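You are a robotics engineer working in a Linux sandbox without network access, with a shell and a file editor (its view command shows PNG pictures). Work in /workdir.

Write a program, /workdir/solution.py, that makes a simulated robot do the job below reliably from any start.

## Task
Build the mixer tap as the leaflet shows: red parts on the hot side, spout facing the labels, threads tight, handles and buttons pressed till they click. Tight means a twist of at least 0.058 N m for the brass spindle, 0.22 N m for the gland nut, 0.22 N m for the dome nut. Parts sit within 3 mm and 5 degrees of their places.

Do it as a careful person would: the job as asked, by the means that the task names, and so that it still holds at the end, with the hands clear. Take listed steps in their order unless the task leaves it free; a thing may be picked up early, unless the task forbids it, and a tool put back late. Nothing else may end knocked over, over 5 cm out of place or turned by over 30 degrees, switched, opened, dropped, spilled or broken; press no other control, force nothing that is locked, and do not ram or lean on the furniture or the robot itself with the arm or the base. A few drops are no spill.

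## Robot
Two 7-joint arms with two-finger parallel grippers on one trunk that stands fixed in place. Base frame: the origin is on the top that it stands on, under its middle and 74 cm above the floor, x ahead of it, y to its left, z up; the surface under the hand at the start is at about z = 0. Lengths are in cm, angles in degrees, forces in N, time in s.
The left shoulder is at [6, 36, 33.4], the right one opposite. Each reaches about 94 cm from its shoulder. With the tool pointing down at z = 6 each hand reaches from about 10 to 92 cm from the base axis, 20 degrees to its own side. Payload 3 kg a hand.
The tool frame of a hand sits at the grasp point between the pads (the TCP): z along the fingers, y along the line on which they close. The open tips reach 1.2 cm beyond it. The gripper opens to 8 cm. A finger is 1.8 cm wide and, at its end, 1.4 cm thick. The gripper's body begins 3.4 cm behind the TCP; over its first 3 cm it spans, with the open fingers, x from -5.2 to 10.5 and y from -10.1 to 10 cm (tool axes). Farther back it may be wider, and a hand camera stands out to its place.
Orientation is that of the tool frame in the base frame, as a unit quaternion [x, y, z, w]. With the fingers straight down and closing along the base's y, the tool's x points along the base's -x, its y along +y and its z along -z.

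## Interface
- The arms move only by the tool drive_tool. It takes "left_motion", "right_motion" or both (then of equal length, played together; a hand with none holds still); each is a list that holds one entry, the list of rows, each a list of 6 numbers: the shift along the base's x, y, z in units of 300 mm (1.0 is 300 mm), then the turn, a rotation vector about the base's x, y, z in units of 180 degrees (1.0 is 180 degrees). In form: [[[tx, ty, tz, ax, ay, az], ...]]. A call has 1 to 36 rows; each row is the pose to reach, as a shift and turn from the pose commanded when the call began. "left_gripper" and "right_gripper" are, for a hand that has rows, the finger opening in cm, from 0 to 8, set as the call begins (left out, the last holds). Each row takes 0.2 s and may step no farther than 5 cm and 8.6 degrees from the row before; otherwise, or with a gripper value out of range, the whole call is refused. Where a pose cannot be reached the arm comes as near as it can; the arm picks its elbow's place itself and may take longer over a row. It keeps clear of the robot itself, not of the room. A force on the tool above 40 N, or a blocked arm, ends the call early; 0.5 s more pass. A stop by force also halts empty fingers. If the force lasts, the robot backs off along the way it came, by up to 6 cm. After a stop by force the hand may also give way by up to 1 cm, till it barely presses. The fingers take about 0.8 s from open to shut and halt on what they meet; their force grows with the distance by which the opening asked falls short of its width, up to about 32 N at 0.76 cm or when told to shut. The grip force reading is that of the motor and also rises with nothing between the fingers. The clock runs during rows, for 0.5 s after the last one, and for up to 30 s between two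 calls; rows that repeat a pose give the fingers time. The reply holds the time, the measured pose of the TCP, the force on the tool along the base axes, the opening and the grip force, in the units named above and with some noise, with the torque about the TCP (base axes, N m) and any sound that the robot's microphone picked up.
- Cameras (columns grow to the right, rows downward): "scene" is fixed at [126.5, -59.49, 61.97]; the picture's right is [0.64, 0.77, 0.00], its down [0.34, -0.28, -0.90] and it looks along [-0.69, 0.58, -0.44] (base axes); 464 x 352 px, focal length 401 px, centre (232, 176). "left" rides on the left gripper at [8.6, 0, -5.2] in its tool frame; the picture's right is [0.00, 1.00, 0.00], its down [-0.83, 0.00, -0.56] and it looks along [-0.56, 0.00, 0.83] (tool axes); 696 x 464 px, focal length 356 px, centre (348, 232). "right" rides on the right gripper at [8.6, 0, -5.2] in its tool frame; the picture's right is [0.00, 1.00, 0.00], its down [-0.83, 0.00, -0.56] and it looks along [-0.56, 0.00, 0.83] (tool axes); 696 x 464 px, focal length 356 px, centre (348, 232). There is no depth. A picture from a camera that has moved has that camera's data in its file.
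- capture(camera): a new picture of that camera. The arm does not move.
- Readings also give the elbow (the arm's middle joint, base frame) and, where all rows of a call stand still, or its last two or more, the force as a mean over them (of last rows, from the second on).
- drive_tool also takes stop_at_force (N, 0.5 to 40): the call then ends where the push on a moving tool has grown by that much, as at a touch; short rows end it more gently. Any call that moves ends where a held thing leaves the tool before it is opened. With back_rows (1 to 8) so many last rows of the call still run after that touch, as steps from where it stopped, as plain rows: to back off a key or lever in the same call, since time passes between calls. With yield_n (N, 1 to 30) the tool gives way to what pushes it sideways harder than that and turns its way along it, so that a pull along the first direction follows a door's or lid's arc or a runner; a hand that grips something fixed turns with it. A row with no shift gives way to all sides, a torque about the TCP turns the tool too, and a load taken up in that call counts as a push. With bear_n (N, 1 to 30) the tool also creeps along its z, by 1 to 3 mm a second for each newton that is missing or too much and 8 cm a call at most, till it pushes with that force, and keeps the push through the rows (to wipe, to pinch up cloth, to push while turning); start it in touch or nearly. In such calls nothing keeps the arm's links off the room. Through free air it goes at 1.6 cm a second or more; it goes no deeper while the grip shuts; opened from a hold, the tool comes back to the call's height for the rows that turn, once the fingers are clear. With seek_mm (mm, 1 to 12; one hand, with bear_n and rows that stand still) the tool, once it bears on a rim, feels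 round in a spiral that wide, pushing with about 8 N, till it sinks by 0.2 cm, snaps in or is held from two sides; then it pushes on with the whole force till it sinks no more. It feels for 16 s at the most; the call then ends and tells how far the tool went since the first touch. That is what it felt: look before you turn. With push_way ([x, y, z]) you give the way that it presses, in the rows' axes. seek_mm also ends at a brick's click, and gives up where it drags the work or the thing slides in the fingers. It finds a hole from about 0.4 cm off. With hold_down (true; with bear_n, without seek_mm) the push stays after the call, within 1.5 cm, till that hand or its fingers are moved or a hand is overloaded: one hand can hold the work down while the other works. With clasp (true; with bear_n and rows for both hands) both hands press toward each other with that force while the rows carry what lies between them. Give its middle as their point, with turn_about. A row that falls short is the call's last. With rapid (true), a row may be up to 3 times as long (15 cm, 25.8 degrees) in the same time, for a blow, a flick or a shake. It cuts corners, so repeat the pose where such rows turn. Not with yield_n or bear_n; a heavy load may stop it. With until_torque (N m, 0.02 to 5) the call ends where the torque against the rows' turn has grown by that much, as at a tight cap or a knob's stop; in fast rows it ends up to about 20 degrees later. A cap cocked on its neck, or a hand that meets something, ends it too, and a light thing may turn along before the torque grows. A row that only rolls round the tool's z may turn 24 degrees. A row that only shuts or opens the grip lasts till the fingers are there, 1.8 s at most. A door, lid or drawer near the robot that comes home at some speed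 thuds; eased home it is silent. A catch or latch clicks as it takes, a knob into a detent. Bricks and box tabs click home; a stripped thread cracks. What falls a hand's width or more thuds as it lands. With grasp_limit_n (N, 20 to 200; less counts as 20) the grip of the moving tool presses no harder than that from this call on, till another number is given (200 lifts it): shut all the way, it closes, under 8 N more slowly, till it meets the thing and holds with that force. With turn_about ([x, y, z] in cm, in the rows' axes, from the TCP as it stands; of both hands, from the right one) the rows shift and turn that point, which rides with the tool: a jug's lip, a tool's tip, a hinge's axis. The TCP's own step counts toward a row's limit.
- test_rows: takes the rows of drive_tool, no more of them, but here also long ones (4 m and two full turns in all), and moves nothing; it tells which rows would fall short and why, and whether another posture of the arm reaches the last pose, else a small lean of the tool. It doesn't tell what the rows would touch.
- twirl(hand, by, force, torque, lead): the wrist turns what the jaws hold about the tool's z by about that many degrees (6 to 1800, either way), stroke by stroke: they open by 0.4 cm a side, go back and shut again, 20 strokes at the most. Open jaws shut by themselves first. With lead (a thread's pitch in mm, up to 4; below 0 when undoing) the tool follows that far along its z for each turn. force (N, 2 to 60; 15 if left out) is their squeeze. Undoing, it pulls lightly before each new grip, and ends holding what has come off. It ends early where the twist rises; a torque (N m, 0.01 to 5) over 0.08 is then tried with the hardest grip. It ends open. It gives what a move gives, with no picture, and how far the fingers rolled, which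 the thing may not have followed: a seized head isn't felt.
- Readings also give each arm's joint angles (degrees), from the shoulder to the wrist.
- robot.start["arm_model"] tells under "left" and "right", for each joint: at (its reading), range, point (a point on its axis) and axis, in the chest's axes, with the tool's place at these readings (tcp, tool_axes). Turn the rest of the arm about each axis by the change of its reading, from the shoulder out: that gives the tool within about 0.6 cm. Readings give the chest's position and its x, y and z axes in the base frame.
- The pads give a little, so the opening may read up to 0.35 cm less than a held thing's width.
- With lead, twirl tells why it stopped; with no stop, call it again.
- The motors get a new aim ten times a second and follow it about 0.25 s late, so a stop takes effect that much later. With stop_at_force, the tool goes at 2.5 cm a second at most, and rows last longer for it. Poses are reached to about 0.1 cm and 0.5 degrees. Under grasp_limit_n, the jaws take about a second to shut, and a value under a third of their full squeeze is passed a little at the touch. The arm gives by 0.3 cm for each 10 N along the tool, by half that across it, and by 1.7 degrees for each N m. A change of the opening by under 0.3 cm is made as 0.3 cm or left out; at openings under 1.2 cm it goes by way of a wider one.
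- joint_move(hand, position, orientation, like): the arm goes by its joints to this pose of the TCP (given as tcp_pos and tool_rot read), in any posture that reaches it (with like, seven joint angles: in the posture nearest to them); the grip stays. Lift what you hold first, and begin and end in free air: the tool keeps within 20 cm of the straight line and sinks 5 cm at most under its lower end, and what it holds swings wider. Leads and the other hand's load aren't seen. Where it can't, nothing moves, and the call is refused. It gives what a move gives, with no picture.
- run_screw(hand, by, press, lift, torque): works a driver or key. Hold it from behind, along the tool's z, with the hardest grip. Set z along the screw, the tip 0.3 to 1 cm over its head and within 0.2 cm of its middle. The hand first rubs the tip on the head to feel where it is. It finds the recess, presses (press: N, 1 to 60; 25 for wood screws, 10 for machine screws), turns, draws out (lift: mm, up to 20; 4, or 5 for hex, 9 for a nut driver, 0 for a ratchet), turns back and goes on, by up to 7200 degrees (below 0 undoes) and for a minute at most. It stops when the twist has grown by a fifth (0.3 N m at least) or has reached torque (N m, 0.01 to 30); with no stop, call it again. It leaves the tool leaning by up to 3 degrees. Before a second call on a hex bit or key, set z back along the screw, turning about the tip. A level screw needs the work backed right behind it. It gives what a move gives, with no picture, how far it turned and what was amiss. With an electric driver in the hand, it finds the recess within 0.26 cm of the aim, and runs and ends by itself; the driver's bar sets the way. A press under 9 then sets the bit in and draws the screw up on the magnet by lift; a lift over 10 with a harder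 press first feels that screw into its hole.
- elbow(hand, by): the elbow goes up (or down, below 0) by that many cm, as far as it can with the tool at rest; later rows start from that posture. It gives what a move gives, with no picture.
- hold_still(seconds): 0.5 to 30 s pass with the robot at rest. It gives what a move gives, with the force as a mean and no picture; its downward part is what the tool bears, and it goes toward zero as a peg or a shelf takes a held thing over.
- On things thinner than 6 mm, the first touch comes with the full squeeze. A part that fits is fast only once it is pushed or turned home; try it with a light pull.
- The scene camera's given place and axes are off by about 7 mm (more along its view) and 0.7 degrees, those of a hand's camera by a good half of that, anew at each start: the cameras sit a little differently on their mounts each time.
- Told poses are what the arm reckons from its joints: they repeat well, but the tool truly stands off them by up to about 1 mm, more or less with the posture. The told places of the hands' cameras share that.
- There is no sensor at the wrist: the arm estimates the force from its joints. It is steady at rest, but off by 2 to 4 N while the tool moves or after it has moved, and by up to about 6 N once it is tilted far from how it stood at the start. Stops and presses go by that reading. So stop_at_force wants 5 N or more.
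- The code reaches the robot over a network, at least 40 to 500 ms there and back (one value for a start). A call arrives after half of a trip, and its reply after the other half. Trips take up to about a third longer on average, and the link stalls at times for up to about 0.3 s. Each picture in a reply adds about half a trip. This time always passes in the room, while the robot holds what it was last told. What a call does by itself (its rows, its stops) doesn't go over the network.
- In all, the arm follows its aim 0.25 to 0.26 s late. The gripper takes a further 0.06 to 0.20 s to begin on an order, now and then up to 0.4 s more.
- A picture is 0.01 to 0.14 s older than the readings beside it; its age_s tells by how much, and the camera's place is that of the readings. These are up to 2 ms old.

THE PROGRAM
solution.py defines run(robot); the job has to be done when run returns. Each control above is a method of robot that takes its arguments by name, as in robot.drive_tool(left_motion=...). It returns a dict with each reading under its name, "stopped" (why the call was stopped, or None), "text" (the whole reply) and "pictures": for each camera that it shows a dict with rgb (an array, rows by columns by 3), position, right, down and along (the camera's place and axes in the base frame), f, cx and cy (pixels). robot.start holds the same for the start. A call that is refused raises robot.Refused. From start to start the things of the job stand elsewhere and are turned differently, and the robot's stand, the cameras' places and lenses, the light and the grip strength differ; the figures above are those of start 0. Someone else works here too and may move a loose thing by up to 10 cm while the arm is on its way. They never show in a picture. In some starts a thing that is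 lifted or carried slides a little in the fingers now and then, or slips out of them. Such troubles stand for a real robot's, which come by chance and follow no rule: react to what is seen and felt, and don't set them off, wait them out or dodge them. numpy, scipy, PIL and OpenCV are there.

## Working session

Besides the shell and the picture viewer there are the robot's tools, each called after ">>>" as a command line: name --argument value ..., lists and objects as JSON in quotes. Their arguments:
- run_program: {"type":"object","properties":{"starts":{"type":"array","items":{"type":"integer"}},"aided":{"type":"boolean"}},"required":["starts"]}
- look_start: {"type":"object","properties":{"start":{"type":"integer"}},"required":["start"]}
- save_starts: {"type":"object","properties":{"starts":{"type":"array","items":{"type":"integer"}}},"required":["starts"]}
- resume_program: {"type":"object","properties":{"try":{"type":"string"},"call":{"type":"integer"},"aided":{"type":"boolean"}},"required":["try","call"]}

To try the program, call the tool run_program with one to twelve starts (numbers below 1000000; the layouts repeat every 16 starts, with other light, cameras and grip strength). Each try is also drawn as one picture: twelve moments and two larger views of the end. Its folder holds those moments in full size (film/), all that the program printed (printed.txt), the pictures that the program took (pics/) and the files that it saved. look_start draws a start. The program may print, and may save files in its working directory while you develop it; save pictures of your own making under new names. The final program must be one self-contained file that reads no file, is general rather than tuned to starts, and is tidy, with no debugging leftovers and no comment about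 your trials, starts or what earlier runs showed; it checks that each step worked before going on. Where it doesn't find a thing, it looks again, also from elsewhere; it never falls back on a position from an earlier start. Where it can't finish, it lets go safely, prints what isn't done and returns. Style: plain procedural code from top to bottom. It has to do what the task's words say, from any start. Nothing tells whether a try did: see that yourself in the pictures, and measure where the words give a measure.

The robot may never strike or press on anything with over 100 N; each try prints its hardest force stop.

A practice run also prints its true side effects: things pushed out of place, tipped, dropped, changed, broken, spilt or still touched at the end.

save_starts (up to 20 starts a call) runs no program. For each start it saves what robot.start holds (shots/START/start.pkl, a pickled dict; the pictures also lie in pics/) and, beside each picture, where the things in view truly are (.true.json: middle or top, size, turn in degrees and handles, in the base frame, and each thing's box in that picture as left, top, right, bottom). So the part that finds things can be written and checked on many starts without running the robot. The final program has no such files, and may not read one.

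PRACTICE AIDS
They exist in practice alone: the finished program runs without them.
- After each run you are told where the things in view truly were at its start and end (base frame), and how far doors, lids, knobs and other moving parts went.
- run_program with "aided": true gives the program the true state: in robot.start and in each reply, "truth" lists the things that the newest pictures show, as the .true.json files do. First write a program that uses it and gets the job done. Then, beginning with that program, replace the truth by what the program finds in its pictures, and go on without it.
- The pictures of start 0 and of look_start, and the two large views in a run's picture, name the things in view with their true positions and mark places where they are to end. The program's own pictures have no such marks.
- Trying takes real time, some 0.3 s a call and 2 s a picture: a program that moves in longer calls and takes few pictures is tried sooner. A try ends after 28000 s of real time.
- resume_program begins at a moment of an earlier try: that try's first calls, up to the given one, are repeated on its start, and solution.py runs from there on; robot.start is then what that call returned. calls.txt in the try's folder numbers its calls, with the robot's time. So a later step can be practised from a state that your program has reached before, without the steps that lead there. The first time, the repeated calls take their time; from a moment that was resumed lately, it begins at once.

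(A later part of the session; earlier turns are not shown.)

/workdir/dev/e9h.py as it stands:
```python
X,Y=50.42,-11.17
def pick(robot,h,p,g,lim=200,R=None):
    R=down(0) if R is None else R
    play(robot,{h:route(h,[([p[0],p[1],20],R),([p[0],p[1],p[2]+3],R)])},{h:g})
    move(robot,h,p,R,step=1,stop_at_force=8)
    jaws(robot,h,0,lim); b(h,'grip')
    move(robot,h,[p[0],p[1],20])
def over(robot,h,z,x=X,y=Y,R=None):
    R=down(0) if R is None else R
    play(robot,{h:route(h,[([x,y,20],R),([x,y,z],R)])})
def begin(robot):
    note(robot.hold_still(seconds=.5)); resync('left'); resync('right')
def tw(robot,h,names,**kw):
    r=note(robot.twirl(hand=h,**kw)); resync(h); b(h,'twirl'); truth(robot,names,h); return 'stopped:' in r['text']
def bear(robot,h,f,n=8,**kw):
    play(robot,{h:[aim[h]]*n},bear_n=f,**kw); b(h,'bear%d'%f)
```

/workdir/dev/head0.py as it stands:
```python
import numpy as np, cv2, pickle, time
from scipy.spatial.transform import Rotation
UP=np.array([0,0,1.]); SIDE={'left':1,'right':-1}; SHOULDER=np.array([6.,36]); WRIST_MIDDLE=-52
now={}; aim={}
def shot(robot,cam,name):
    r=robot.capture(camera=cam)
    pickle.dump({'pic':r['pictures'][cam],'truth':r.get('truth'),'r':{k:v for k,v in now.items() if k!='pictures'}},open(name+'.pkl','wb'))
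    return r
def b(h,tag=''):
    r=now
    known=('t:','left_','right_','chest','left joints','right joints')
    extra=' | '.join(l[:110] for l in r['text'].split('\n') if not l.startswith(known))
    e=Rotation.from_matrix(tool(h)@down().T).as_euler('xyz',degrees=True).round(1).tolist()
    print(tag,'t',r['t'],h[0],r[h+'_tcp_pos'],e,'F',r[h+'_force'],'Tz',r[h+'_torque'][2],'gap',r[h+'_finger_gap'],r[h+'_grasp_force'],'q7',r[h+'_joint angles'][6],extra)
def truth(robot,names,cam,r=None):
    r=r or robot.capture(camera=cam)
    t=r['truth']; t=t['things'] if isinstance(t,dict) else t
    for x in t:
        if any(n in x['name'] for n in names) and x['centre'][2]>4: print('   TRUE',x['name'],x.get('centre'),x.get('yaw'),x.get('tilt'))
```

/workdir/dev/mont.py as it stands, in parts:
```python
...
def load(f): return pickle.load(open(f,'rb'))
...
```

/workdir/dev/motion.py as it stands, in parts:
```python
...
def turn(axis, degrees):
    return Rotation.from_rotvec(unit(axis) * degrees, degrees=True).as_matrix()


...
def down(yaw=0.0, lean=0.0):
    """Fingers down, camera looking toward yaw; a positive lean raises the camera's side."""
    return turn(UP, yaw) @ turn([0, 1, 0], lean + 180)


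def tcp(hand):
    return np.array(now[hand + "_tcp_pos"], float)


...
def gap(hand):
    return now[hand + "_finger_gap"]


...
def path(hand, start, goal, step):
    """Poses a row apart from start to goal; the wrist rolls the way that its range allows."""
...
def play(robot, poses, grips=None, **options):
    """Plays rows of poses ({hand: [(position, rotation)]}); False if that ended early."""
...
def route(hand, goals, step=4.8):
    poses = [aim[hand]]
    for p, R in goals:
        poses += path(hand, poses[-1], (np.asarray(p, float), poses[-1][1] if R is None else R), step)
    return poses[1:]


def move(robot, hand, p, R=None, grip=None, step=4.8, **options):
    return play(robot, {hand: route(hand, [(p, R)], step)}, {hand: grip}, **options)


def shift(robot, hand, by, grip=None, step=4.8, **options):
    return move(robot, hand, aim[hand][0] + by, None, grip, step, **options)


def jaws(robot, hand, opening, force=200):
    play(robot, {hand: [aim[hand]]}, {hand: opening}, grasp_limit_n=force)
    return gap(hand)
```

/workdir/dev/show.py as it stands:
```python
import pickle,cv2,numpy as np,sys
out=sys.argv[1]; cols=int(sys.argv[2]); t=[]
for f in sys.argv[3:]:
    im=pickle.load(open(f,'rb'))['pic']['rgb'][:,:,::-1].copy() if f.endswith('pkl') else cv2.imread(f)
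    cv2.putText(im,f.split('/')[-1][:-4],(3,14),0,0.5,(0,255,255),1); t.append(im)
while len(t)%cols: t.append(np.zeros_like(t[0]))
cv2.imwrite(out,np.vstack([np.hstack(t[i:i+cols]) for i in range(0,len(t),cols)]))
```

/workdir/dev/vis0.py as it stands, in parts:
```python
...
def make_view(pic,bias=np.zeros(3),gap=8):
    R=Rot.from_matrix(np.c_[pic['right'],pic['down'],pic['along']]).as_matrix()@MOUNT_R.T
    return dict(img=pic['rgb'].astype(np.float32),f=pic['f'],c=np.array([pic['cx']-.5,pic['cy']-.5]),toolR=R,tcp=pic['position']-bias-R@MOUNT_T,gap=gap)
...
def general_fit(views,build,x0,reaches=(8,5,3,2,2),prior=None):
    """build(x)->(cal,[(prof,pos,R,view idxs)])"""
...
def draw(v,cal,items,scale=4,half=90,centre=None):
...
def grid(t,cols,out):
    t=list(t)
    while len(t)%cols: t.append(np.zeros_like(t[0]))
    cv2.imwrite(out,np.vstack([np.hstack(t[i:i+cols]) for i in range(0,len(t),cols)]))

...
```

View /workdir/v/a.png

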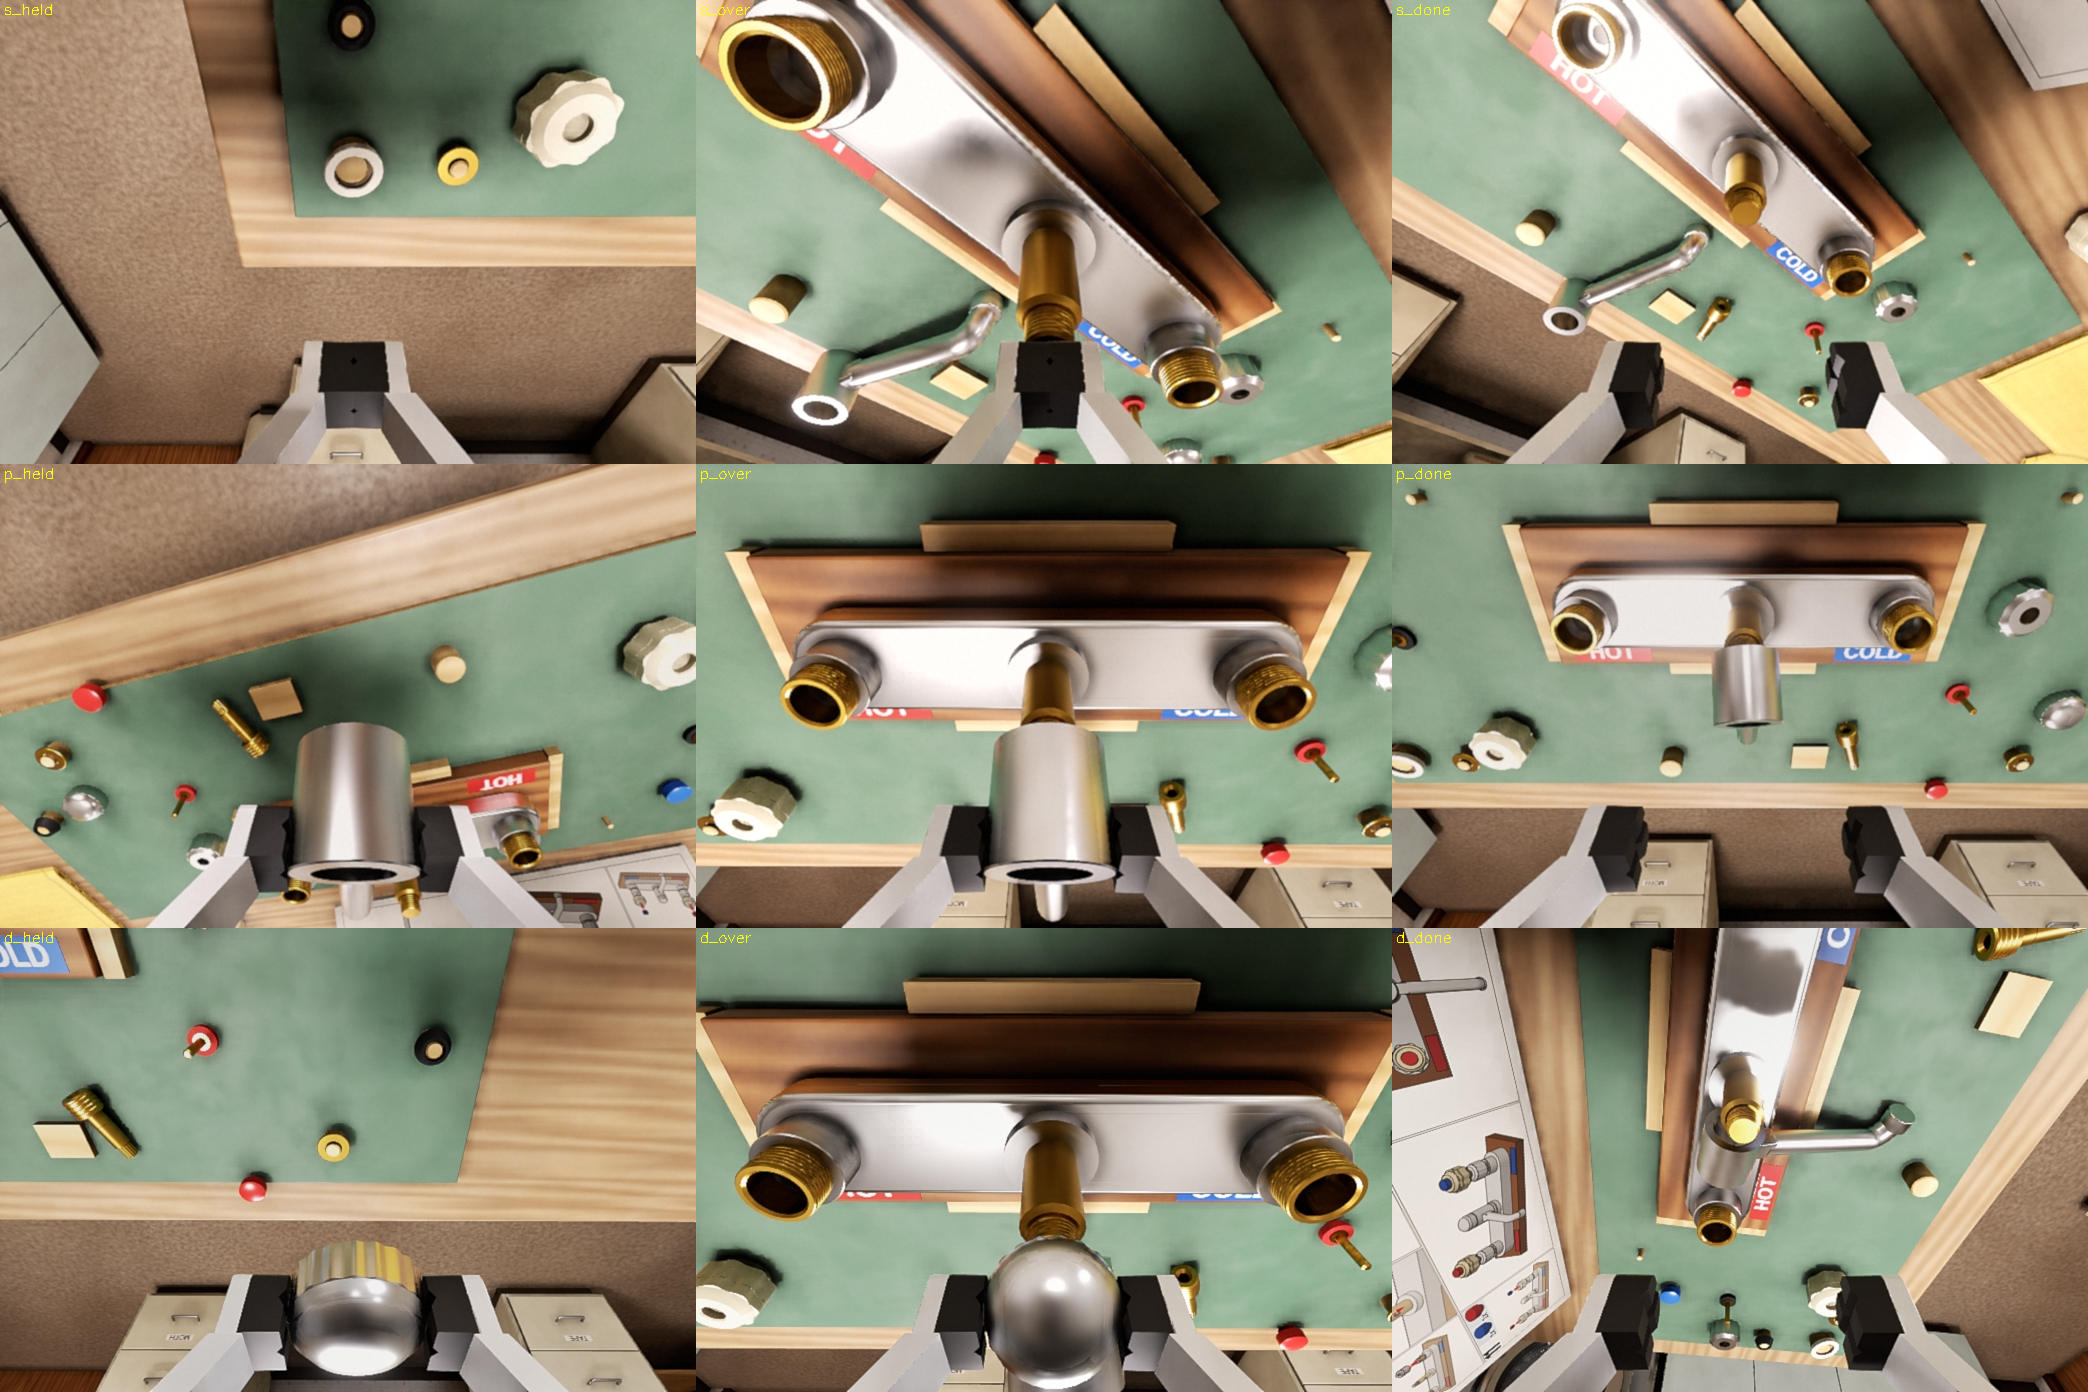

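```bash
cd /workdir; head -24 runs/014_start0/calls.txt | cut -c1-330; python - <<'E'
import pickle
for n in ('s_held','p_held','p_over','d_held'):
    d=pickle.load(open(f'runs/014_start0/{n}.pkl','rb')); r=d['r']; h='left' if n[0]=='d' else 'right'
    print(n,r[h+'_force'],r[h+'_torque'],r[h+'_finger_gap'],r['stopped'],[l for l in r['text'].split('\n') if not l.startswith(('left','right','chest'))])
E
```

```text
1 1.2 s hold_still
2 3.3 s drive_tool
3 5.9 s drive_tool
4 7.8 s drive_tool
5 9.5 s drive_tool
6 11.2 s drive_tool
7 11.4 s capture
8 14.2 s drive_tool
9 14.4 s capture
10 15.9 s drive_tool
11 16.1 s capture
12 17.5 s drive_tool
13 18.8 s drive_tool
14 19.0 s capture
15 23.8 s drive_tool
16 25.6 s drive_tool
17 27.0 s drive_tool
18 28.5 s drive_tool
19 28.7 s capture
20 33.5 s drive_tool
21 34.8 s drive_tool
22 35.0 s capture
23 36.6 s drive_tool
24 36.8 s capture
s_held [0.2, -0.6, -0.3] [0.22, 0.03, -0.06] 0.0 stopped in row 4 (right hand): the held thing left the tool; the commanded pose is now the measured one ['t: 11.2', 'stopped in row 4 (right hand): the held thing left the tool; the commanded pose is now the measured one']
p_held [1.0, -0.4, -1.6] [0.22, -0.04, 0.06] 3.57 None ['t: 28.5']
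p_over [-0.5, -0.4, -1.6] [0.18, -0.01, -0.02] 3.57 None ['t: 34.8']
d_held [-0.7, 0.0, -1.2] [0.09, -0.01, 0.01] 3.55 None ['t: 53.3']
```

```bash
cd /workdir; cat > dev/m4.py <<'E'
import sys; sys.path.insert(0,'dev')
from vis0 import *
import pickle
np.set_printoptions(suppress=True,linewidth=200)
bias=np.array([0.018,0.011,-0.09])
cal=np.array([-0.00111,0.00116,-0.0014,0.44,-0.189,-0.371])
def L(n): return make_view(pickle.load(open(f'runs/{n}.pkl','rb'))['pic'],bias)
V=[L(n) for n in ('004_start0/spout_a','004_start0/spout_b','013_start0/sr2','014_start0/s_over')]
V[3]['vmax']=460
def build(x):
    R=Rot.from_rotvec([x[6]*.1,x[7]*.1,0]).as_matrix()@Rot.from_euler('z',165+5*x[8],degrees=True).as_matrix(); a,b,e=x[3:6]
    h0,sl,r,uo,ho,ro=x[9:15]; A=range(len(V))
    return cal,[([(a,e,1),(b,e,1),(b,0,1),(a,0,1)],x[:3],R,A),
      ([(0,10.5,-2),(r,10.5,-1),(r,3,-2),(0,3,-2)],x[:3]+R@[0,0,h0],R@Rot.from_euler('y',90-5*sl,degrees=True).as_matrix(),A),
      ([(0,1.2,-2),(.7,1.2,-2),(ro,1.2,1),(ro,0,1),(0,0,-2)],x[:3]+R@[uo,0,ho],R,A)]
x0=np.array([72.02,-1.61,.94,1.12,1.8,3.8,-.2,-.5,0,1.6,1.8,.8,13.6,-.5,1])
x,s=general_fit(V,build,x0,(6,4,3,3,2,2),prior=np.array([1,1,1,.1,.1,.05,1,1,1,1,1,.1,1,1,.1]))
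print(x.round(2))
c,it=build(x)
grid([draw(v,cal,it,2,150,np.array([66,0,3.])) for v in V],4,'v/a.png')
E
python dev/m4.py
```

```text
[72.03 -1.58  0.93  1.12  1.77  3.74 -0.13 -0.56  0.03  1.38  1.88  0.78 13.4  -0.5   0.96]
```

View /workdir/v/a.png

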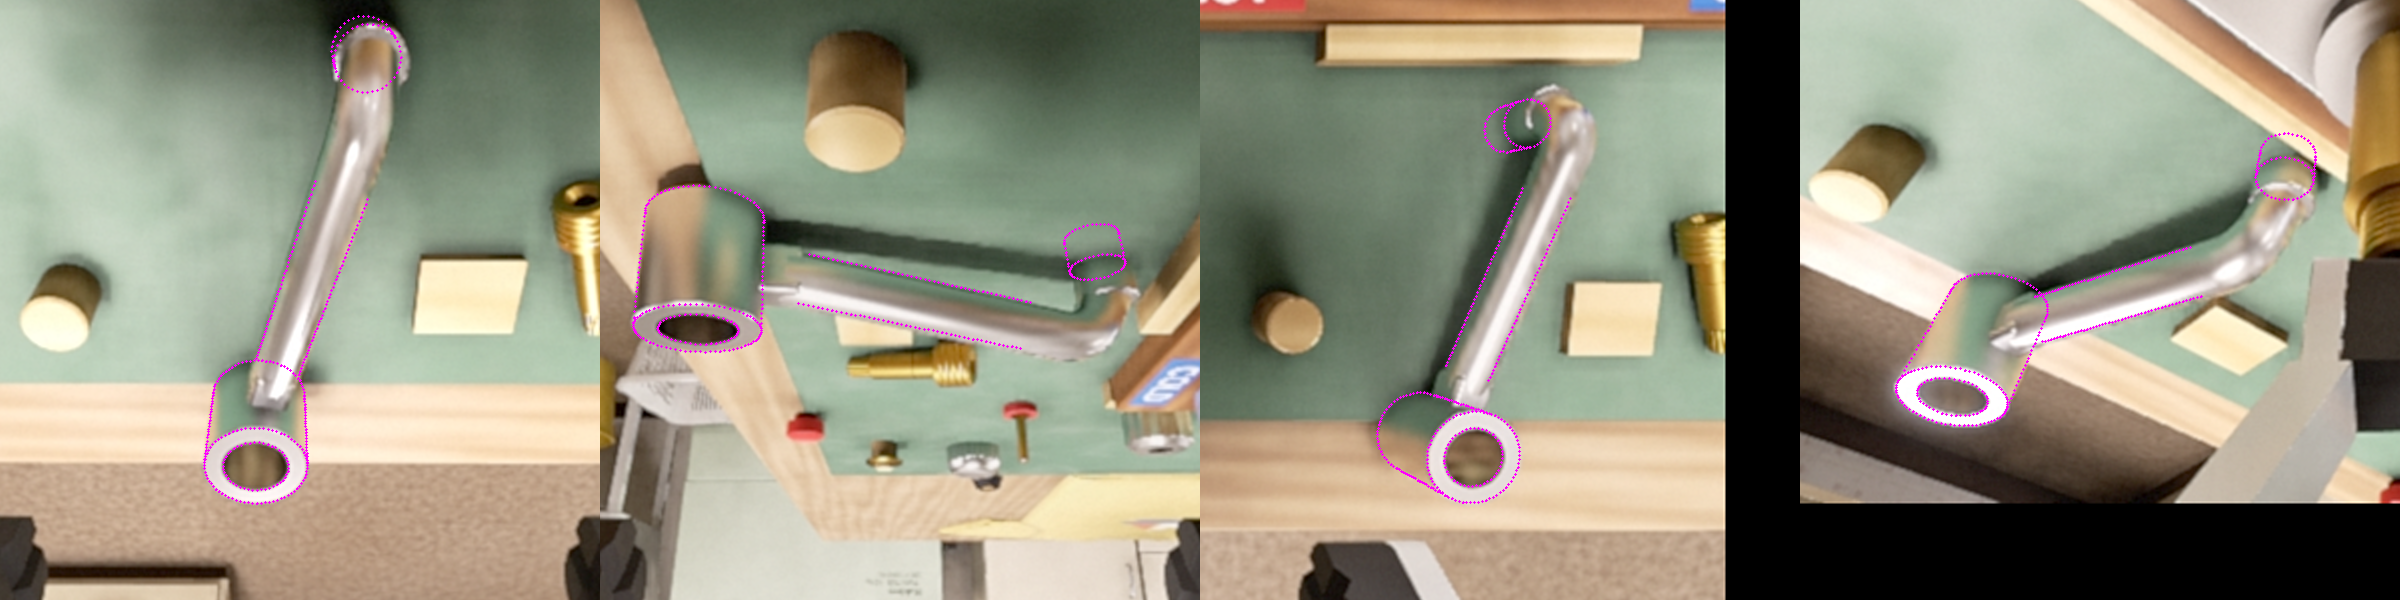

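```bash
cd /workdir; cat >> dev/e9h.py <<'E'
def pick(robot,h,p,g,lim=200,R=None,up=20):
    R=down(0) if R is None else R; p=np.array(p,float)
    play(robot,{h:route(h,[([p[0],p[1],max(12,aim[h][0][2])],R),(p-R[:,2]*3,R)])},{h:g})
    move(robot,h,p,R,step=1,stop_at_force=8)
    jaws(robot,h,0,lim); b(h,'grip')
    move(robot,h,p+[0,0,1.5],step=.4); b(h,'lift')
    move(robot,h,[p[0],p[1],up],step=3); b(h,'up')
def truth(robot,names,cam,r=None):
    r=r or robot.capture(camera=cam)
    t=r['truth']; t=t['things'] if isinstance(t,dict) else t
    print('   TRUE',*[(x['name'][-6:],x.get('centre'),x.get('yaw'),x.get('tilt')) for x in t if any(n in x['name'] for n in names)])
E
cat > dev/e11.py <<'E'
def run(robot):
    begin(robot); h='right'; X,Y=50.5,-1.0
    move(robot,'left',[50,40,35])
    pick(robot,h,[67,-35,2.5],5.5,20); shot(robot,h,'s_held')
    if gap(h)>3:
        over(robot,h,12.2,X,Y,down(45)); truth(robot,['seal'],h,shot(robot,h,'s_over'))
        shift(robot,h,[0,0,-4.4],step=.3,stop_at_force=6); b(h,'in'); truth(robot,['seal'],h)
        jaws(robot,h,5); shift(robot,h,[0,0,8]); truth(robot,['seal','body'],h,shot(robot,h,'s_done'))
    F=Rotation.from_rotvec([-.013,-.056,0]).as_matrix()@turn(UP,165); o=np.array([72.03,-1.58,.93])
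    p=o+F@[4.5,0,1.38+4.5*.1655]; R=F@down(0,-9.4)
    pick(robot,h,p,3.5,200,R,10); truth(robot,['spout'],h,shot(robot,h,'a_held'))
    move(robot,h,p+[0,0,1],step=3);move(robot,h,p,step=.4,stop_at_force=6); jaws(robot,h,3.5); shift(robot,h,[0,0,8]); truth(robot,['spout'],h)
    pick(robot,h,o+F@[0,0,4.1],4.6,200,F@down(-90)); truth(robot,['spout'],h,shot(robot,h,'p_held'))
    over(robot,h,15.6,X,Y,down(90)@turn(UP,0) if 0 else down(-90)); truth(robot,['spout'],h,shot(robot,h,'p_over'))
    shift(robot,h,[0,0,-6.4],step=.3,stop_at_force=6); b(h,'in'); truth(robot,['spout','seal'],h)
    if tcp(h)[2]>10.5:
        bear(robot,h,10,seek_mm=3); truth(robot,['spout','seal'],h)
    bear(robot,h,10); truth(robot,['spout','seal'],h)
    jaws(robot,h,4.6); shift(robot,h,[0,0,8]); truth(robot,['spout','seal','body'],h,shot(robot,h,'p_done'))
    move(robot,h,[45,-42,30],down(0)); h='left'
    pick(robot,h,[61,27.8,2.1],5.5); shot(robot,h,'d_held')
    over(robot,h,13,X,Y,down(0)); truth(robot,['dome'],h,shot(robot,h,'d_over'))
    shift(robot,h,[0,0,-2.5],step=.3,stop_at_force=6); b(h,'in'); truth(robot,['dome'],h)
    for k in range(6):
        if tw(robot,h,['dome','spout'],by=360,force=25,torque=0.26,lead=1.5): break
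    for t in (.35,.45,.6,.8,1.1):
        if 'nothing' not in now['text']: tw(robot,h,['dome','spout'],by=60,force=25,torque=t,lead=1.5)
    shift(robot,h,[0,0,8],grip=5); truth(robot,['dome','spout','body'],h,shot(robot,h,'d_done'))
    print('\n'*3+'.'*2500)
E
cat dev/head0.py dev/motion.py dev/e9h.py dev/e11.py > solution.py
```

```text
(no output)
```

>>> run_program --starts '[0,16]' --aided true

```text
start 0: the program ran to its end; ended at 324 s after 73 calls; force stops 0; side effects: none; picture: runs/015_start0/film.png
truly, at the start (base frame, cm): red jumper valve middle [59.3, 18.1, 2.5], turned -21.0 degrees; brass washer middle [67.0, -28.5, 2.2], turned 90.0 degrees; cone packing middle [59.5, -35.0, 2.3], turned 90.0 degrees; black jumper valve middle [53.9, -28.5, 2.5], turned 155.0 degrees; brass washer middle [67.0, 26.5, 2.2], turned 90.0 degrees; cone packing middle [59.5, 33.0, 2.3], turned 90.0 degrees; spout seal middle [67.0, -35.0, 2.2], turned 90.0 degrees; swivel spout middle [65.7, 0.1, 2.9], turned -105.0 degrees; brass spindle middle [43.5, -34.1, 1.7], turned 168.0 degrees; gland nut middle [54.5, -34.5, 2.0], turned -150.0 degrees; fluted handle middle [64.0, -23.3, 2.6], turned 96.0 degrees; red index button middle [71.4, 19.7, 1.7], turned 177.0 degrees; brass spindle middle [65.6, 9.6, 1.7], turned 110.0 degrees; gland nut middle [51.3, 19.6, 2.0], turned 91.0 degrees; fluted handle middle [34.9, 25.2, 1.7], turned -141.0 degrees; blue index button middle [47.4, -27.7, 1.7], turned 146.0 degrees
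truly, at the end (base frame, cm): red jumper valve middle [59.3, 18.1, 2.5], turned -21.0 degrees; brass washer middle [67.0, -28.5, 2.2], turned 90.0 degrees; cone packing middle [59.5, -35.0, 2.3], turned 90.0 degrees; black jumper valve middle [53.9, -28.5, 2.5], turned 155.0 degrees; cone packing middle [59.5, 33.0, 2.3], turned 90.0 degrees; spout seal middle [67.2, -33.1, 2.0], turned 101.0 degrees; swivel spout middle [56.9, -0.9, 7.8], turned 90.0 degrees; brass spindle middle [43.5, -34.1, 1.7], turned 168.0 degrees; gland nut middle [54.5, -34.5, 2.0], turned -150.0 degrees; fluted handle middle [64.0, -23.3, 2.6], turned 96.0 degrees; red index button middle [71.4, 19.7, 1.7], turned 177.0 degrees; brass spindle middle [65.6, 9.6, 1.7], turned 110.0 degrees; gland nut middle [51.3, 19.6, 2.0], turned 91.0 degrees; fluted handle middle [34.9, 25.2, 1.7], turned -141.0 degrees; blue index button middle [47.4, -27.7, 1.7], turned 146.0 degrees; dome nut middle [50.5, -0.9, 10.9], turned 84.0 degrees
...............................................................................................................................................................................................................................................................................................................................................................................................................................................................................................................................................................................................................................................................................................................................................................................................................................................................................................................................................................................................................................................................................................................................................................................................................................................................................................................................................................................................................................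....................................................................................................................................................................................................................................................................................................................................................................................................................................................................................................................................................................................................................................................................................................................................................................................................................................................................................................................................................................................................................................................................................................................................................................

start 16: the program ran to its end; ended at 325 s after 73 calls; force stops 0; side effects: none; picture: runs/015_start16/film.png
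truly, at the start (base frame, cm): red jumper valve middle [59.3, 18.1, 2.5], turned -21.0 degrees; brass washer middle [67.0, -28.5, 2.2], turned 90.0 degrees; cone packing middle [59.5, -35.0, 2.3], turned 90.0 degrees; black jumper valve middle [53.9, -28.5, 2.5], turned 155.0 degrees; brass washer middle [67.0, 26.5, 2.2], turned 90.0 degrees; cone packing middle [59.5, 33.0, 2.3], turned 90.0 degrees; spout seal middle [67.0, -35.0, 2.2], turned 90.0 degrees; swivel spout middle [65.7, 0.1, 2.9], turned -105.0 degrees; brass spindle middle [43.5, -34.2, 1.7], turned 168.0 degrees; gland nut middle [54.5, -34.5, 2.0], turned -150.0 degrees; fluted handle middle [64.0, -23.3, 2.6], turned 96.0 degrees; red index button middle [71.4, 19.7, 1.7], turned 177.0 degrees; brass spindle middle [65.6, 9.6, 1.7], turned 110.0 degrees; gland nut middle [51.3, 19.6, 2.0], turned 91.0 degrees; fluted handle middle [34.9, 25.2, 1.7], turned -141.0 degrees; blue index button middle [47.4, -27.7, 1.7], turned 146.0 degrees
truly, at the end (base frame, cm): red jumper valve middle [59.3, 18.1, 2.5], turned -21.0 degrees; brass washer middle [67.0, -28.5, 2.2], turned 90.0 degrees; cone packing middle [59.5, -35.0, 2.3], turned 90.0 degrees; black jumper valve middle [53.9, -28.5, 2.5], turned 155.0 degrees; brass washer middle [67.0, 26.5, 2.2], turned 90.0 degrees; spout seal middle [66.7, -34.2, 2.1], turned 95.0 degrees; swivel spout middle [56.9, -0.9, 7.8], turned 90.0 degrees; brass spindle middle [43.4, -34.2, 1.7], turned 168.0 degrees; gland nut middle [54.5, -34.5, 2.0], turned -150.0 degrees; fluted handle middle [64.0, -23.3, 2.6], turned 96.0 degrees; red index button middle [71.4, 19.7, 1.7], turned 177.0 degrees; brass spindle middle [65.6, 9.6, 1.7], turned 110.0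 degrees; gland nut middle [51.3, 19.6, 2.0], turned 91.0 degrees; fluted handle middle [34.9, 25.2, 1.7], turned -141.0 degrees; blue index button middle [47.4, -27.7, 1.7], turned 146.0 degrees; dome nut middle [50.5, -0.9, 10.9], turned 84.0 degrees
...................................................................................................................................................................................................................................................................................................................................................................................................................................................................................................................................................................................................................................................................................................................................................................................................................................................................................................................................................................................................................................................................................................................................................................................................................................................................................................................................................................................................................................................................................................................................................................................................................................................................................................................................................................................................................................................................................................................................................................................................................................................................................................................................................................................................................................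................................................................................................................................................................................................................................................................................................................................................................
```

```bash
cd /workdir; for s in 0 16; do cut -c1-250 runs/015_start$s/printed.txt | grep -v '^\.' | sed 's/the force on the tool changed.*//'; done
```

```text
grip t 9.9 r [67.01, -35.0, 2.5] [0.0, 0.1, 0.1] F [-0.2, -0.7, 0.9] Tz -0.06 gap 3.51 17.9 q7 1.3 
lift t 11.4 r [66.95, -35.04, 3.96] [0.1, -0.1, 0.1] F [-0.7, -1.6, -1.0] Tz -0.14 gap 1.93 14.0 q7 1.2 
up t 13.3 r [66.97, -35.07, 19.94] [0.1, -0.1, 0.1] F [0.1, 0.2, 0.1] Tz -0.02 gap 1.87 17.0 q7 0.9 
grip t 23.3 r [67.55, -0.39, 2.78] [-0.2, -6.2, 164.8] F [0.6, -0.4, 0.6] Tz 0.01 gap 1.64 32.2 q7 -124.4 
lift t 24.8 r [67.55, -0.43, 4.3] [-0.2, -6.0, 164.7] F [0.7, -0.6, -0.9] Tz -0.06 gap 1.64 32.1 q7 -124.4 
up t 26.0 r [67.54, -0.4, 10.0] [-0.1, -6.1, 164.8] F [-0.5, 0.7, -1.1] Tz 0.06 gap 1.64 31.8 q7 -124.7 
   TRUE ('t seal', [67.2, -33.1, 2.0], 101.0, 29) (' spout', [65.7, 0.1, 10.1], -105.0, 3)
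   TRUE ('t seal', [67.2, -33.1, 2.0], 101.0, 29) (' spout', [65.6, 0.1, 2.9], -105.0, 3)
grip t 38.3 r [71.78, -1.52, 5.03] [-3.3, -0.2, 75.2] F [-0.5, -0.7, 0.7] Tz 0.01 gap 3.49 31.4 q7 -39.8 
lift t 39.8 r [71.83, -1.52, 6.54] [-3.4, -0.3, 75.2] F [-1.3, -0.6, -2.3] Tz -0.03 gap 3.49 32.0 q7 -39.9 
up t 41.6 r [71.81, -1.55, 19.95] [-3.3, -0.1, 75.2] F [0.3, -0.6, -1.8] Tz 0.03 gap 3.49 32.0 q7 -41.3 
   TRUE ('t seal', [67.2, -33.1, 2.0], 101.0, 29) (' spout', [65.7, 0.1, 17.8], -105.0, 3)
   TRUE ('t seal', [67.2, -33.1, 2.0], 101.0, 29) (' spout', [57.0, -0.9, 13.8], 90.0, 1)
in t 54.6 r [50.5, -1.0, 9.76] [0.2, 0.2, -89.8] F [-0.2, -0.4, -2.2] Tz 0.11 gap 3.49 32.0 q7 -199.2 stopped in row 2 (right hand): 
   TRUE ('t seal', [67.2, -33.1, 2.0], 101.0, 29) (' spout', [57.0, -1.0, 8.0], 90.0, 0)
bear10 t 57.2 r [50.55, -0.96, 9.73] [0.1, 0.2, -90.2] F [-2.3, -3.3, 7.7] Tz 0.08 gap 3.49 32.0 q7 -198.8 
   TRUE ('t seal', [67.2, -33.1, 2.0], 101.0, 29) (' spout', [57.0, -1.0, 7.9], 90.0, 0)
   TRUE ('t seal', [67.2, -33.1, 2.0], 101.0, 29) (' spout', [57.0, -1.0, 7.8], 90.0, 2)
grip t 75.3 l [61.02, 27.83, 2.13] [-0.0, 0.0, -0.1] F [-2.0, 0.1, 3.5] Tz 0.1 gap 3.55 31.4 q7 7.5 
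lift t 76.8 l [61.01, 27.81, 3.59] [-0.0, 0.0, -0.1] F [-1.3, 0.6, -0.6] Tz 0.11 gap 3.55 32.0 q7 7.6 
up t 78.8 l [61.02, 27.81, 19.97] [-0.0, 0.0, -0.1] F [-0.5, -0.2, -1.7] Tz 0.08 gap 3.55 31.8 q7 8.2 
   TRUE ('me nut', [50.4, -1.0, 12.7], -60.0, 0)
in t 83.7 l [50.52, -0.98, 11.99] [0.0, -0.1, -0.1] F [-0.6, -0.1, 0.5] Tz 0.21 gap 3.55 31.5 q7 44.2 stopped in row 5 (left hand): 
   TRUE ('me nut', [50.5, -1.0, 11.7], -60.0, 0)
twirl t 103.8 l [50.51, -1.0, 11.82] [-0.1, 0.1, -179.9] F [-0.2, 0.6, 1.2] Tz 0.06 gap 5.46 0.2 q7 -119.1 fingers rolled: 360.0 | strokes: 3
   TRUE ('t seal', [67.2, -33.1, 2.0], 101.0, 29) (' spout', [56.9, -1.0, 7.8], 90.0, 2) ('me nut', [50.5, -1.0, 11.6], -60.0, 0)
twirl t 134.3 l [50.5, -0.97, 11.7] [-0.1, 0.6, 180.0] F [-0.9, 0.5, 0.6] Tz 0.21 gap 5.44 0.0 q7 -118.8 fingers rolled: 360.0 | strokes: 4
   TRUE ('t seal', [67.2, -33.1, 2.0], 101.0, 29) (' spout', [56.9, -1.0, 7.8], 90.0, 2) ('me nut', [50.5, -1.0, 11.4], -60.0, 0)
twirl t 165.0 l [50.48, -0.98, 11.57] [0.2, 0.8, 179.9] F [-0.5, 0.4, 0.4] Tz 0.29 gap 5.44 0.1 q7 -118.7 fingers rolled: 360.0 | strokes: 4
   TRUE ('t seal', [67.2, -33.1, 2.0], 101.0, 29) (' spout', [56.9, -1.0, 7.8], 90.0, 2) ('me nut', [50.5, -1.0, 11.3], -58.0, 0)
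twirl t 195.5 l [50.51, -0.99, 11.44] [0.2, 0.8, -179.8] F [0.0, 0.9, 0.4] Tz 0.07 gap 5.4 0.1 q7 -118.5 fingers rolled: 360.0 | strokes: 4
   TRUE ('t seal', [67.2, -33.1, 2.0], 101.0, 29) (' spout', [56.9, -1.0, 7.8], 90.0, 2) ('me nut', [50.5, -1.0, 11.1], -51.0, 0)
twirl t 226.1 l [50.51, -0.97, 11.28] [1.1, 1.0, 179.9] F [-1.1, -0.1, -0.4] Tz 0.01 gap 5.4 0.0 q7 -118.7 fingers rolled: 360.0 | strokes: 4
   TRUE ('t seal', [67.2, -33.1, 2.0], 101.0, 29) (' spout', [56.9, -1.0, 7.8], 90.0, 2) ('me nut', [50.5, -1.0, 11.0], -52.0, 0)
twirl t 253.8 l [50.41, -0.99, 11.17] [0.6, 0.9, -171.2] F [-0.1, 1.0, -0.1] Tz 0.2 gap 5.4 0.1 q7 -110.3 fingers rolled: 203.0 | strokes: 4 | stopped: the twist at the wrist rose to the torque asked for
   TRUE ('t seal', [67.2, -33.1, 2.0], 101.0, 29) (' spout', [56.9, -1.0, 7.8], 90.0, 2) ('me nut', [50.5, -1.0, 10.9], 86.0, 0)
twirl t 267.0 l [50.46, -0.99, 11.12] [0.0, 0.9, -174.5] F [-0.8, 0.1, 0.0] Tz 0.09 gap 5.4 0.0 q7 -113.1 fingers rolled: 1.0 | strokes: 2 | stopped: the twist at the wrist rose to the torque asked for
   TRUE ('t seal', [67.2, -33.1, 2.0], 101.0, 29) (' spout', [56.9, -1.0, 7.8], 90.0, 2) ('me nut', [50.5, -1.0, 10.9], 84.0, 0)
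twirl t 275.3 l [50.44, -0.96, 11.13] [-0.6, 0.5, 125.4] F [-0.5, 0.7, -0.5] Tz 0.01 gap 5.35 0.2 q7 -167.2 fingers rolled: 60.0 | strokes: 1
   TRUE ('t seal', [67.2, -33.1, 2.0], 101.0, 29) (' spout', [56.9, -1.0, 7.8], 90.0, 2) ('me nut', [50.5, -1.0, 10.9], 84.0, 0)
twirl t 291.9 l [50.46, -0.97, 11.16] [-0.5, 0.8, 126.3] F [-1.9, 0.2, -0.2] Tz 0.04 gap 5.46 0.0 q7 -166.4 fingers rolled: 60.0 | strokes: 2
   TRUE ('t seal', [67.2, -33.1, 2.0], 101.0, 29) (' spout', [56.9, -0.9, 7.8], 90.0, 2) ('me nut', [50.5, -1.0, 10.9], 84.0, 0)
twirl t 306.7 l [50.47, -0.98, 11.14] [-0.2, 0.8, 128.0] F [-0.8, -0.3, -0.8] Tz 0.14 gap 5.44 0.1 q7 -165.1 fingers rolled: 60.0 | strokes: 2
   TRUE ('t seal', [67.2, -33.1, 2.0], 101.0, 29) (' spout', [56.9, -0.9, 7.8], 90.0, 2) ('me nut', [50.5, -1.0, 10.9], 84.0, 0)
twirl t 321.8 l [50.49, -1.0, 11.16] [-0.2, 0.8, 129.6] F [-1.1, 0.0, -0.4] Tz 0.0 gap 5.42 0.1 q7 -163.6 fingers rolled: 60.0 | strokes: 2
   TRUE ('t seal', [67.2, -33.1, 2.0], 101.0, 29) (' spout', [56.9, -0.9, 7.8], 90.0, 2) ('me nut', [50.5, -0.9, 10.9], 84.0, 0)
   TRUE ('t seal', [67.2, -33.1, 2.0], 101.0, 29) (' spout', [56.9, -0.9, 7.8], 90.0, 2) ('me nut', [50.5, -0.9, 10.9], 84.0, 0)



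grip t 11.2 r [66.97, -35.0, 2.47] [0.0, 0.0, 0.0] F [0.4, 0.9, 2.1] Tz 0.02 gap 3.51 17.3 q7 2.3 
lift t 12.7 r [67.01, -34.99, 3.99] [-0.1, -0.1, 0.0] F [-0.9, 2.0, 0.6] Tz 0.03 gap 1.92 12.5 q7 2.3 
up t 14.7 r [66.94, -35.01, 20.05] [-0.1, 0.0, -0.0] F [0.1, 0.7, 1.2] Tz -0.01 gap 1.85 15.2 q7 1.6 
grip t 24.6 r [67.56, -0.46, 2.79] [-0.1, -6.1, 165.0] F [-0.7, 2.1, 1.5] Tz 0.11 gap 1.63 29.9 q7 -124.3 
lift t 26.1 r [67.54, -0.39, 4.28] [-0.1, -6.0, 165.0] F [-0.4, 1.6, -0.5] Tz -0.02 gap 1.63 29.8 q7 -124.2 
up t 27.4 r [67.57, -0.4, 9.93] [-0.1, -6.1, 165.0] F [-0.8, 0.8, -3.8] Tz 0.07 gap 1.63 30.4 q7 -124.5 
   TRUE ('t seal', [66.7, -34.2, 2.1], 95.0, 33) (' spout', [65.6, 0.1, 10.1], -105.0, 3)
   TRUE ('t seal', [66.7, -34.2, 2.1], 95.0, 33) (' spout', [65.7, 0.1, 2.9], -105.0, 3)
grip t 40.3 r [71.79, -1.55, 5.06] [-3.4, 0.1, 75.0] F [-3.0, 0.9, 1.3] Tz 0.16 gap 3.48 30.4 q7 -39.1 
lift t 41.8 r [71.79, -1.52, 6.54] [-3.3, -0.1, 75.0] F [0.8, 0.9, -1.7] Tz -0.14 gap 3.48 30.3 q7 -39.4 
up t 43.6 r [71.78, -1.55, 19.9] [-3.1, -0.1, 74.9] F [-1.5, 0.8, -2.0] Tz 0.09 gap 3.48 29.9 q7 -40.8 
   TRUE ('t seal', [66.7, -34.2, 2.1], 95.0, 33) (' spout', [65.6, 0.1, 17.9], -105.0, 3)
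   TRUE ('t seal', [66.7, -34.2, 2.1], 95.0, 33) (' spout', [56.9, -0.9, 13.8], 90.0, 1)
in t 56.9 r [50.5, -0.98, 9.78] [-0.2, -0.0, -90.1] F [-0.8, 0.5, -1.5] Tz 0.12 gap 3.48 29.8 q7 -199.1 stopped in row 2 (right hand): 
   TRUE ('t seal', [66.7, -34.2, 2.1], 95.0, 33) (' spout', [57.0, -0.9, 7.9], 90.0, 0)
bear10 t 59.5 r [50.55, -0.96, 9.76] [-0.2, 0.0, -90.0] F [-2.8, -2.2, 7.5] Tz 0.15 gap 3.48 30.2 q7 -199.1 
   TRUE ('t seal', [66.7, -34.2, 2.1], 95.0, 33) (' spout', [57.0, -0.9, 7.9], 90.0, 0)
   TRUE ('t seal', [66.7, -34.2, 2.1], 95.0, 33) (' spout', [57.0, -0.9, 7.8], 91.0, 2)
grip t 78.7 l [61.01, 27.78, 2.15] [0.0, 0.0, 0.0] F [-0.7, -1.0, 1.8] Tz 0.02 gap 3.55 30.5 q7 4.3 
lift t 80.2 l [60.98, 27.82, 3.61] [0.0, 0.0, 0.0] F [-0.3, -1.6, -3.2] Tz -0.18 gap 3.55 29.9 q7 4.5 
up t 82.1 l [61.0, 27.78, 20.02] [0.0, 0.1, 0.0] F [-0.2, -1.9, -1.9] Tz -0.04 gap 3.55 29.7 q7 7.3 
   TRUE ('me nut', [50.5, -1.0, 12.8], -60.0, 0)
in t 87.2 l [50.51, -0.99, 11.98] [0.0, 0.0, 0.0] F [-0.2, -0.9, 3.2] Tz -0.07 gap 3.55 30.2 q7 41.4 stopped in row 5 (left hand): 
   TRUE ('me nut', [50.5, -1.0, 11.7], -60.0, 0)
twirl t 107.4 l [50.44, -0.98, 11.84] [-0.1, -0.2, 179.7] F [-0.3, -0.6, -0.6] Tz -0.17 gap 5.44 0.2 q7 -122.1 fingers rolled: 360.0 | strokes: 3
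   TRUE ('t seal', [66.7, -34.2, 2.1], 95.0, 33) (' spout', [57.0, -0.9, 7.8], 90.0, 2) ('me nut', [50.5, -1.0, 11.6], -61.0, 0)
twirl t 137.3 l [50.41, -1.0, 11.67] [-0.3, -0.0, 179.5] F [-0.3, -2.1, 0.6] Tz -0.08 gap 5.44 0.1 q7 -121.0 fingers rolled: 360.0 | strokes: 3
   TRUE ('t seal', [66.7, -34.2, 2.1], 95.0, 33) (' spout', [56.9, -0.9, 7.8], 90.0, 2) ('me nut', [50.5, -1.0, 11.4], -61.0, 0)
twirl t 167.3 l [50.48, -0.97, 11.54] [-0.3, 0.1, 179.3] F [-0.2, 0.6, 0.0] Tz -0.11 gap 5.44 0.1 q7 -120.5 fingers rolled: 360.0 | strokes: 3
   TRUE ('t seal', [66.7, -34.2, 2.1], 95.0, 33) (' spout', [56.9, -0.9, 7.8], 90.0, 2) ('me nut', [50.5, -1.0, 11.3], -60.0, 0)
twirl t 197.1 l [50.41, -0.99, 11.41] [-0.5, 0.3, 179.5] F [-0.7, -0.5, 0.9] Tz -0.03 gap 5.44 0.0 q7 -119.8 fingers rolled: 360.0 | strokes: 3
   TRUE ('t seal', [66.7, -34.2, 2.1], 95.0, 33) (' spout', [56.9, -0.9, 7.8], 90.0, 2) ('me nut', [50.5, -1.0, 11.1], -59.0, 0)
twirl t 227.0 l [50.47, -0.97, 11.28] [-0.5, 0.6, 179.5] F [0.6, -0.1, 0.7] Tz -0.04 gap 5.44 0.0 q7 -119.3 fingers rolled: 360.0 | strokes: 3
   TRUE ('t seal', [66.7, -34.2, 2.1], 95.0, 33) (' spout', [56.9, -0.9, 7.8], 90.0, 2) ('me nut', [50.5, -1.0, 11.0], -59.0, 0)
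twirl t 254.8 l [50.49, -0.95, 11.23] [-0.2, 0.4, -170.0] F [-0.7, -3.6, -0.4] Tz -0.08 gap 5.4 0.1 q7 -110.0 fingers rolled: 213.0 | strokes: 3 | stopped: the twist at the wrist rose to the torque asked for
   TRUE ('t seal', [66.7, -34.2, 2.1], 95.0, 33) (' spout', [56.9, -0.9, 7.8], 90.0, 2) ('me nut', [50.5, -1.0, 10.9], 86.0, 0)
twirl t 268.1 l [50.56, -0.94, 11.18] [0.0, 0.3, -174.6] F [-1.4, -1.2, -0.6] Tz -0.05 gap 5.4 0.1 q7 -114.2 fingers rolled: 1.0 | strokes: 2 | stopped: the twist at the wrist rose to the torque asked for
   TRUE ('t seal', [66.7, -34.2, 2.1], 95.0, 33) (' spout', [56.9, -0.9, 7.8], 90.0, 2) ('me nut', [50.5, -1.0, 10.9], 84.0, 0)
twirl t 283.2 l [50.54, -0.99, 11.19] [-0.1, 0.3, 156.5] F [-0.6, -0.8, -1.0] Tz -0.05 gap 5.33 0.1 q7 -140.3 fingers rolled: 22.0 | strokes: 2 | stopped: the twist at the wrist rose to the torque asked for
   TRUE ('t seal', [66.7, -34.2, 2.1], 95.0, 33) (' spout', [56.9, -0.9, 7.8], 90.0, 2) ('me nut', [50.5, -1.0, 10.9], 84.0, 0)
twirl t 291.7 l [50.46, -1.08, 11.19] [-0.3, 0.2, 96.1] F [0.1, -1.9, 0.0] Tz -0.09 gap 5.37 0.1 q7 -194.5 fingers rolled: 60.0 | strokes: 1
   TRUE ('t seal', [66.7, -34.2, 2.1], 95.0, 33) (' spout', [56.9, -0.9, 7.8], 90.0, 2) ('me nut', [50.5, -0.9, 10.9], 84.0, 0)
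twirl t 307.6 l [50.46, -1.06, 11.19] [-0.2, 0.3, 97.2] F [-0.2, 0.1, 0.5] Tz -0.07 gap 5.48 0.1 q7 -193.5 fingers rolled: 60.0 | strokes: 1
   TRUE ('t seal', [66.7, -34.2, 2.1], 95.0, 33) (' spout', [56.9, -0.9, 7.8], 90.0, 2) ('me nut', [50.5, -0.9, 10.9], 84.0, 0)
twirl t 322.5 l [50.49, -1.03, 11.21] [-0.1, 0.4, 98.1] F [-0.8, 0.7, -0.4] Tz -0.02 gap 5.44 0.1 q7 -193.0 fingers rolled: 60.0 | strokes: 1
   TRUE ('t seal', [66.7, -34.2, 2.1], 95.0, 33) (' spout', [56.9, -0.9, 7.8], 90.0, 2) ('me nut', [50.5, -0.9, 10.9], 84.0, 0)
   TRUE ('t seal', [66.7, -34.2, 2.1], 95.0, 33) (' spout', [56.9, -0.9, 7.8], 90.0, 2) ('me nut', [50.5, -0.9, 10.9], 84.0, 0)
```

```bash
cd /workdir; python dev/show.py v/a.png 3 runs/015_start0/{s_held,a_held,p_held,p_over,p_done,d_done}.pkl
cat > dev/e12.py <<'E'
def run(robot):
    begin(robot); h='right'; X,Y=50.5,-1.0
    move(robot,'left',[50,40,35])
    play(robot,{h:route(h,[([67,-35,12],down(0)),([67,-35,5],down(0))])},{h:5})
    move(robot,h,[67,-35,2.6],step=1,stop_at_force=8); jaws(robot,h,3.25); b(h,'grip')
    move(robot,h,[67,-35,4],step=.4); b(h,'lift')
    move(robot,h,[67,-35,15],step=3); b(h,'up'); truth(robot,['seal'],h,shot(robot,h,'s_held'))
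    over(robot,h,12.2,X,Y,down(45)); truth(robot,['seal'],h,shot(robot,h,'s_over'))
    shift(robot,h,[0,0,-4.4],step=.3,stop_at_force=6); b(h,'in'); truth(robot,['seal'],h,shot(robot,h,'s_in'))
    jaws(robot,h,5); shift(robot,h,[0,0,8]); truth(robot,['seal','body'],h,shot(robot,h,'s_done'))
    p,R=aim[h]; R=down(-70); move(robot,h,p,R)
    for dz,opt in ((0,{}),(.02,{}),(.02,{'rapid':True}),(.02,{'until_torque':.1}),(.02,{'until_torque':.05,'rapid':True})):
        try:
            play(robot,{h:[(p+[0,0,dz*k],turn(UP,23.5*k)@R) for k in range(1,13)]},**opt); b(h,'back')
            play(robot,{h:[(p+[0,0,dz*k],turn(UP,23.5*k)@R) for k in range(11,-1,-1)]},**opt); b(h,'forth')
        except robot.Refused as e: print(e)
E
cat dev/head0.py dev/motion.py dev/e9h.py dev/e12.py > solution.py
```

```text
(no output)
```

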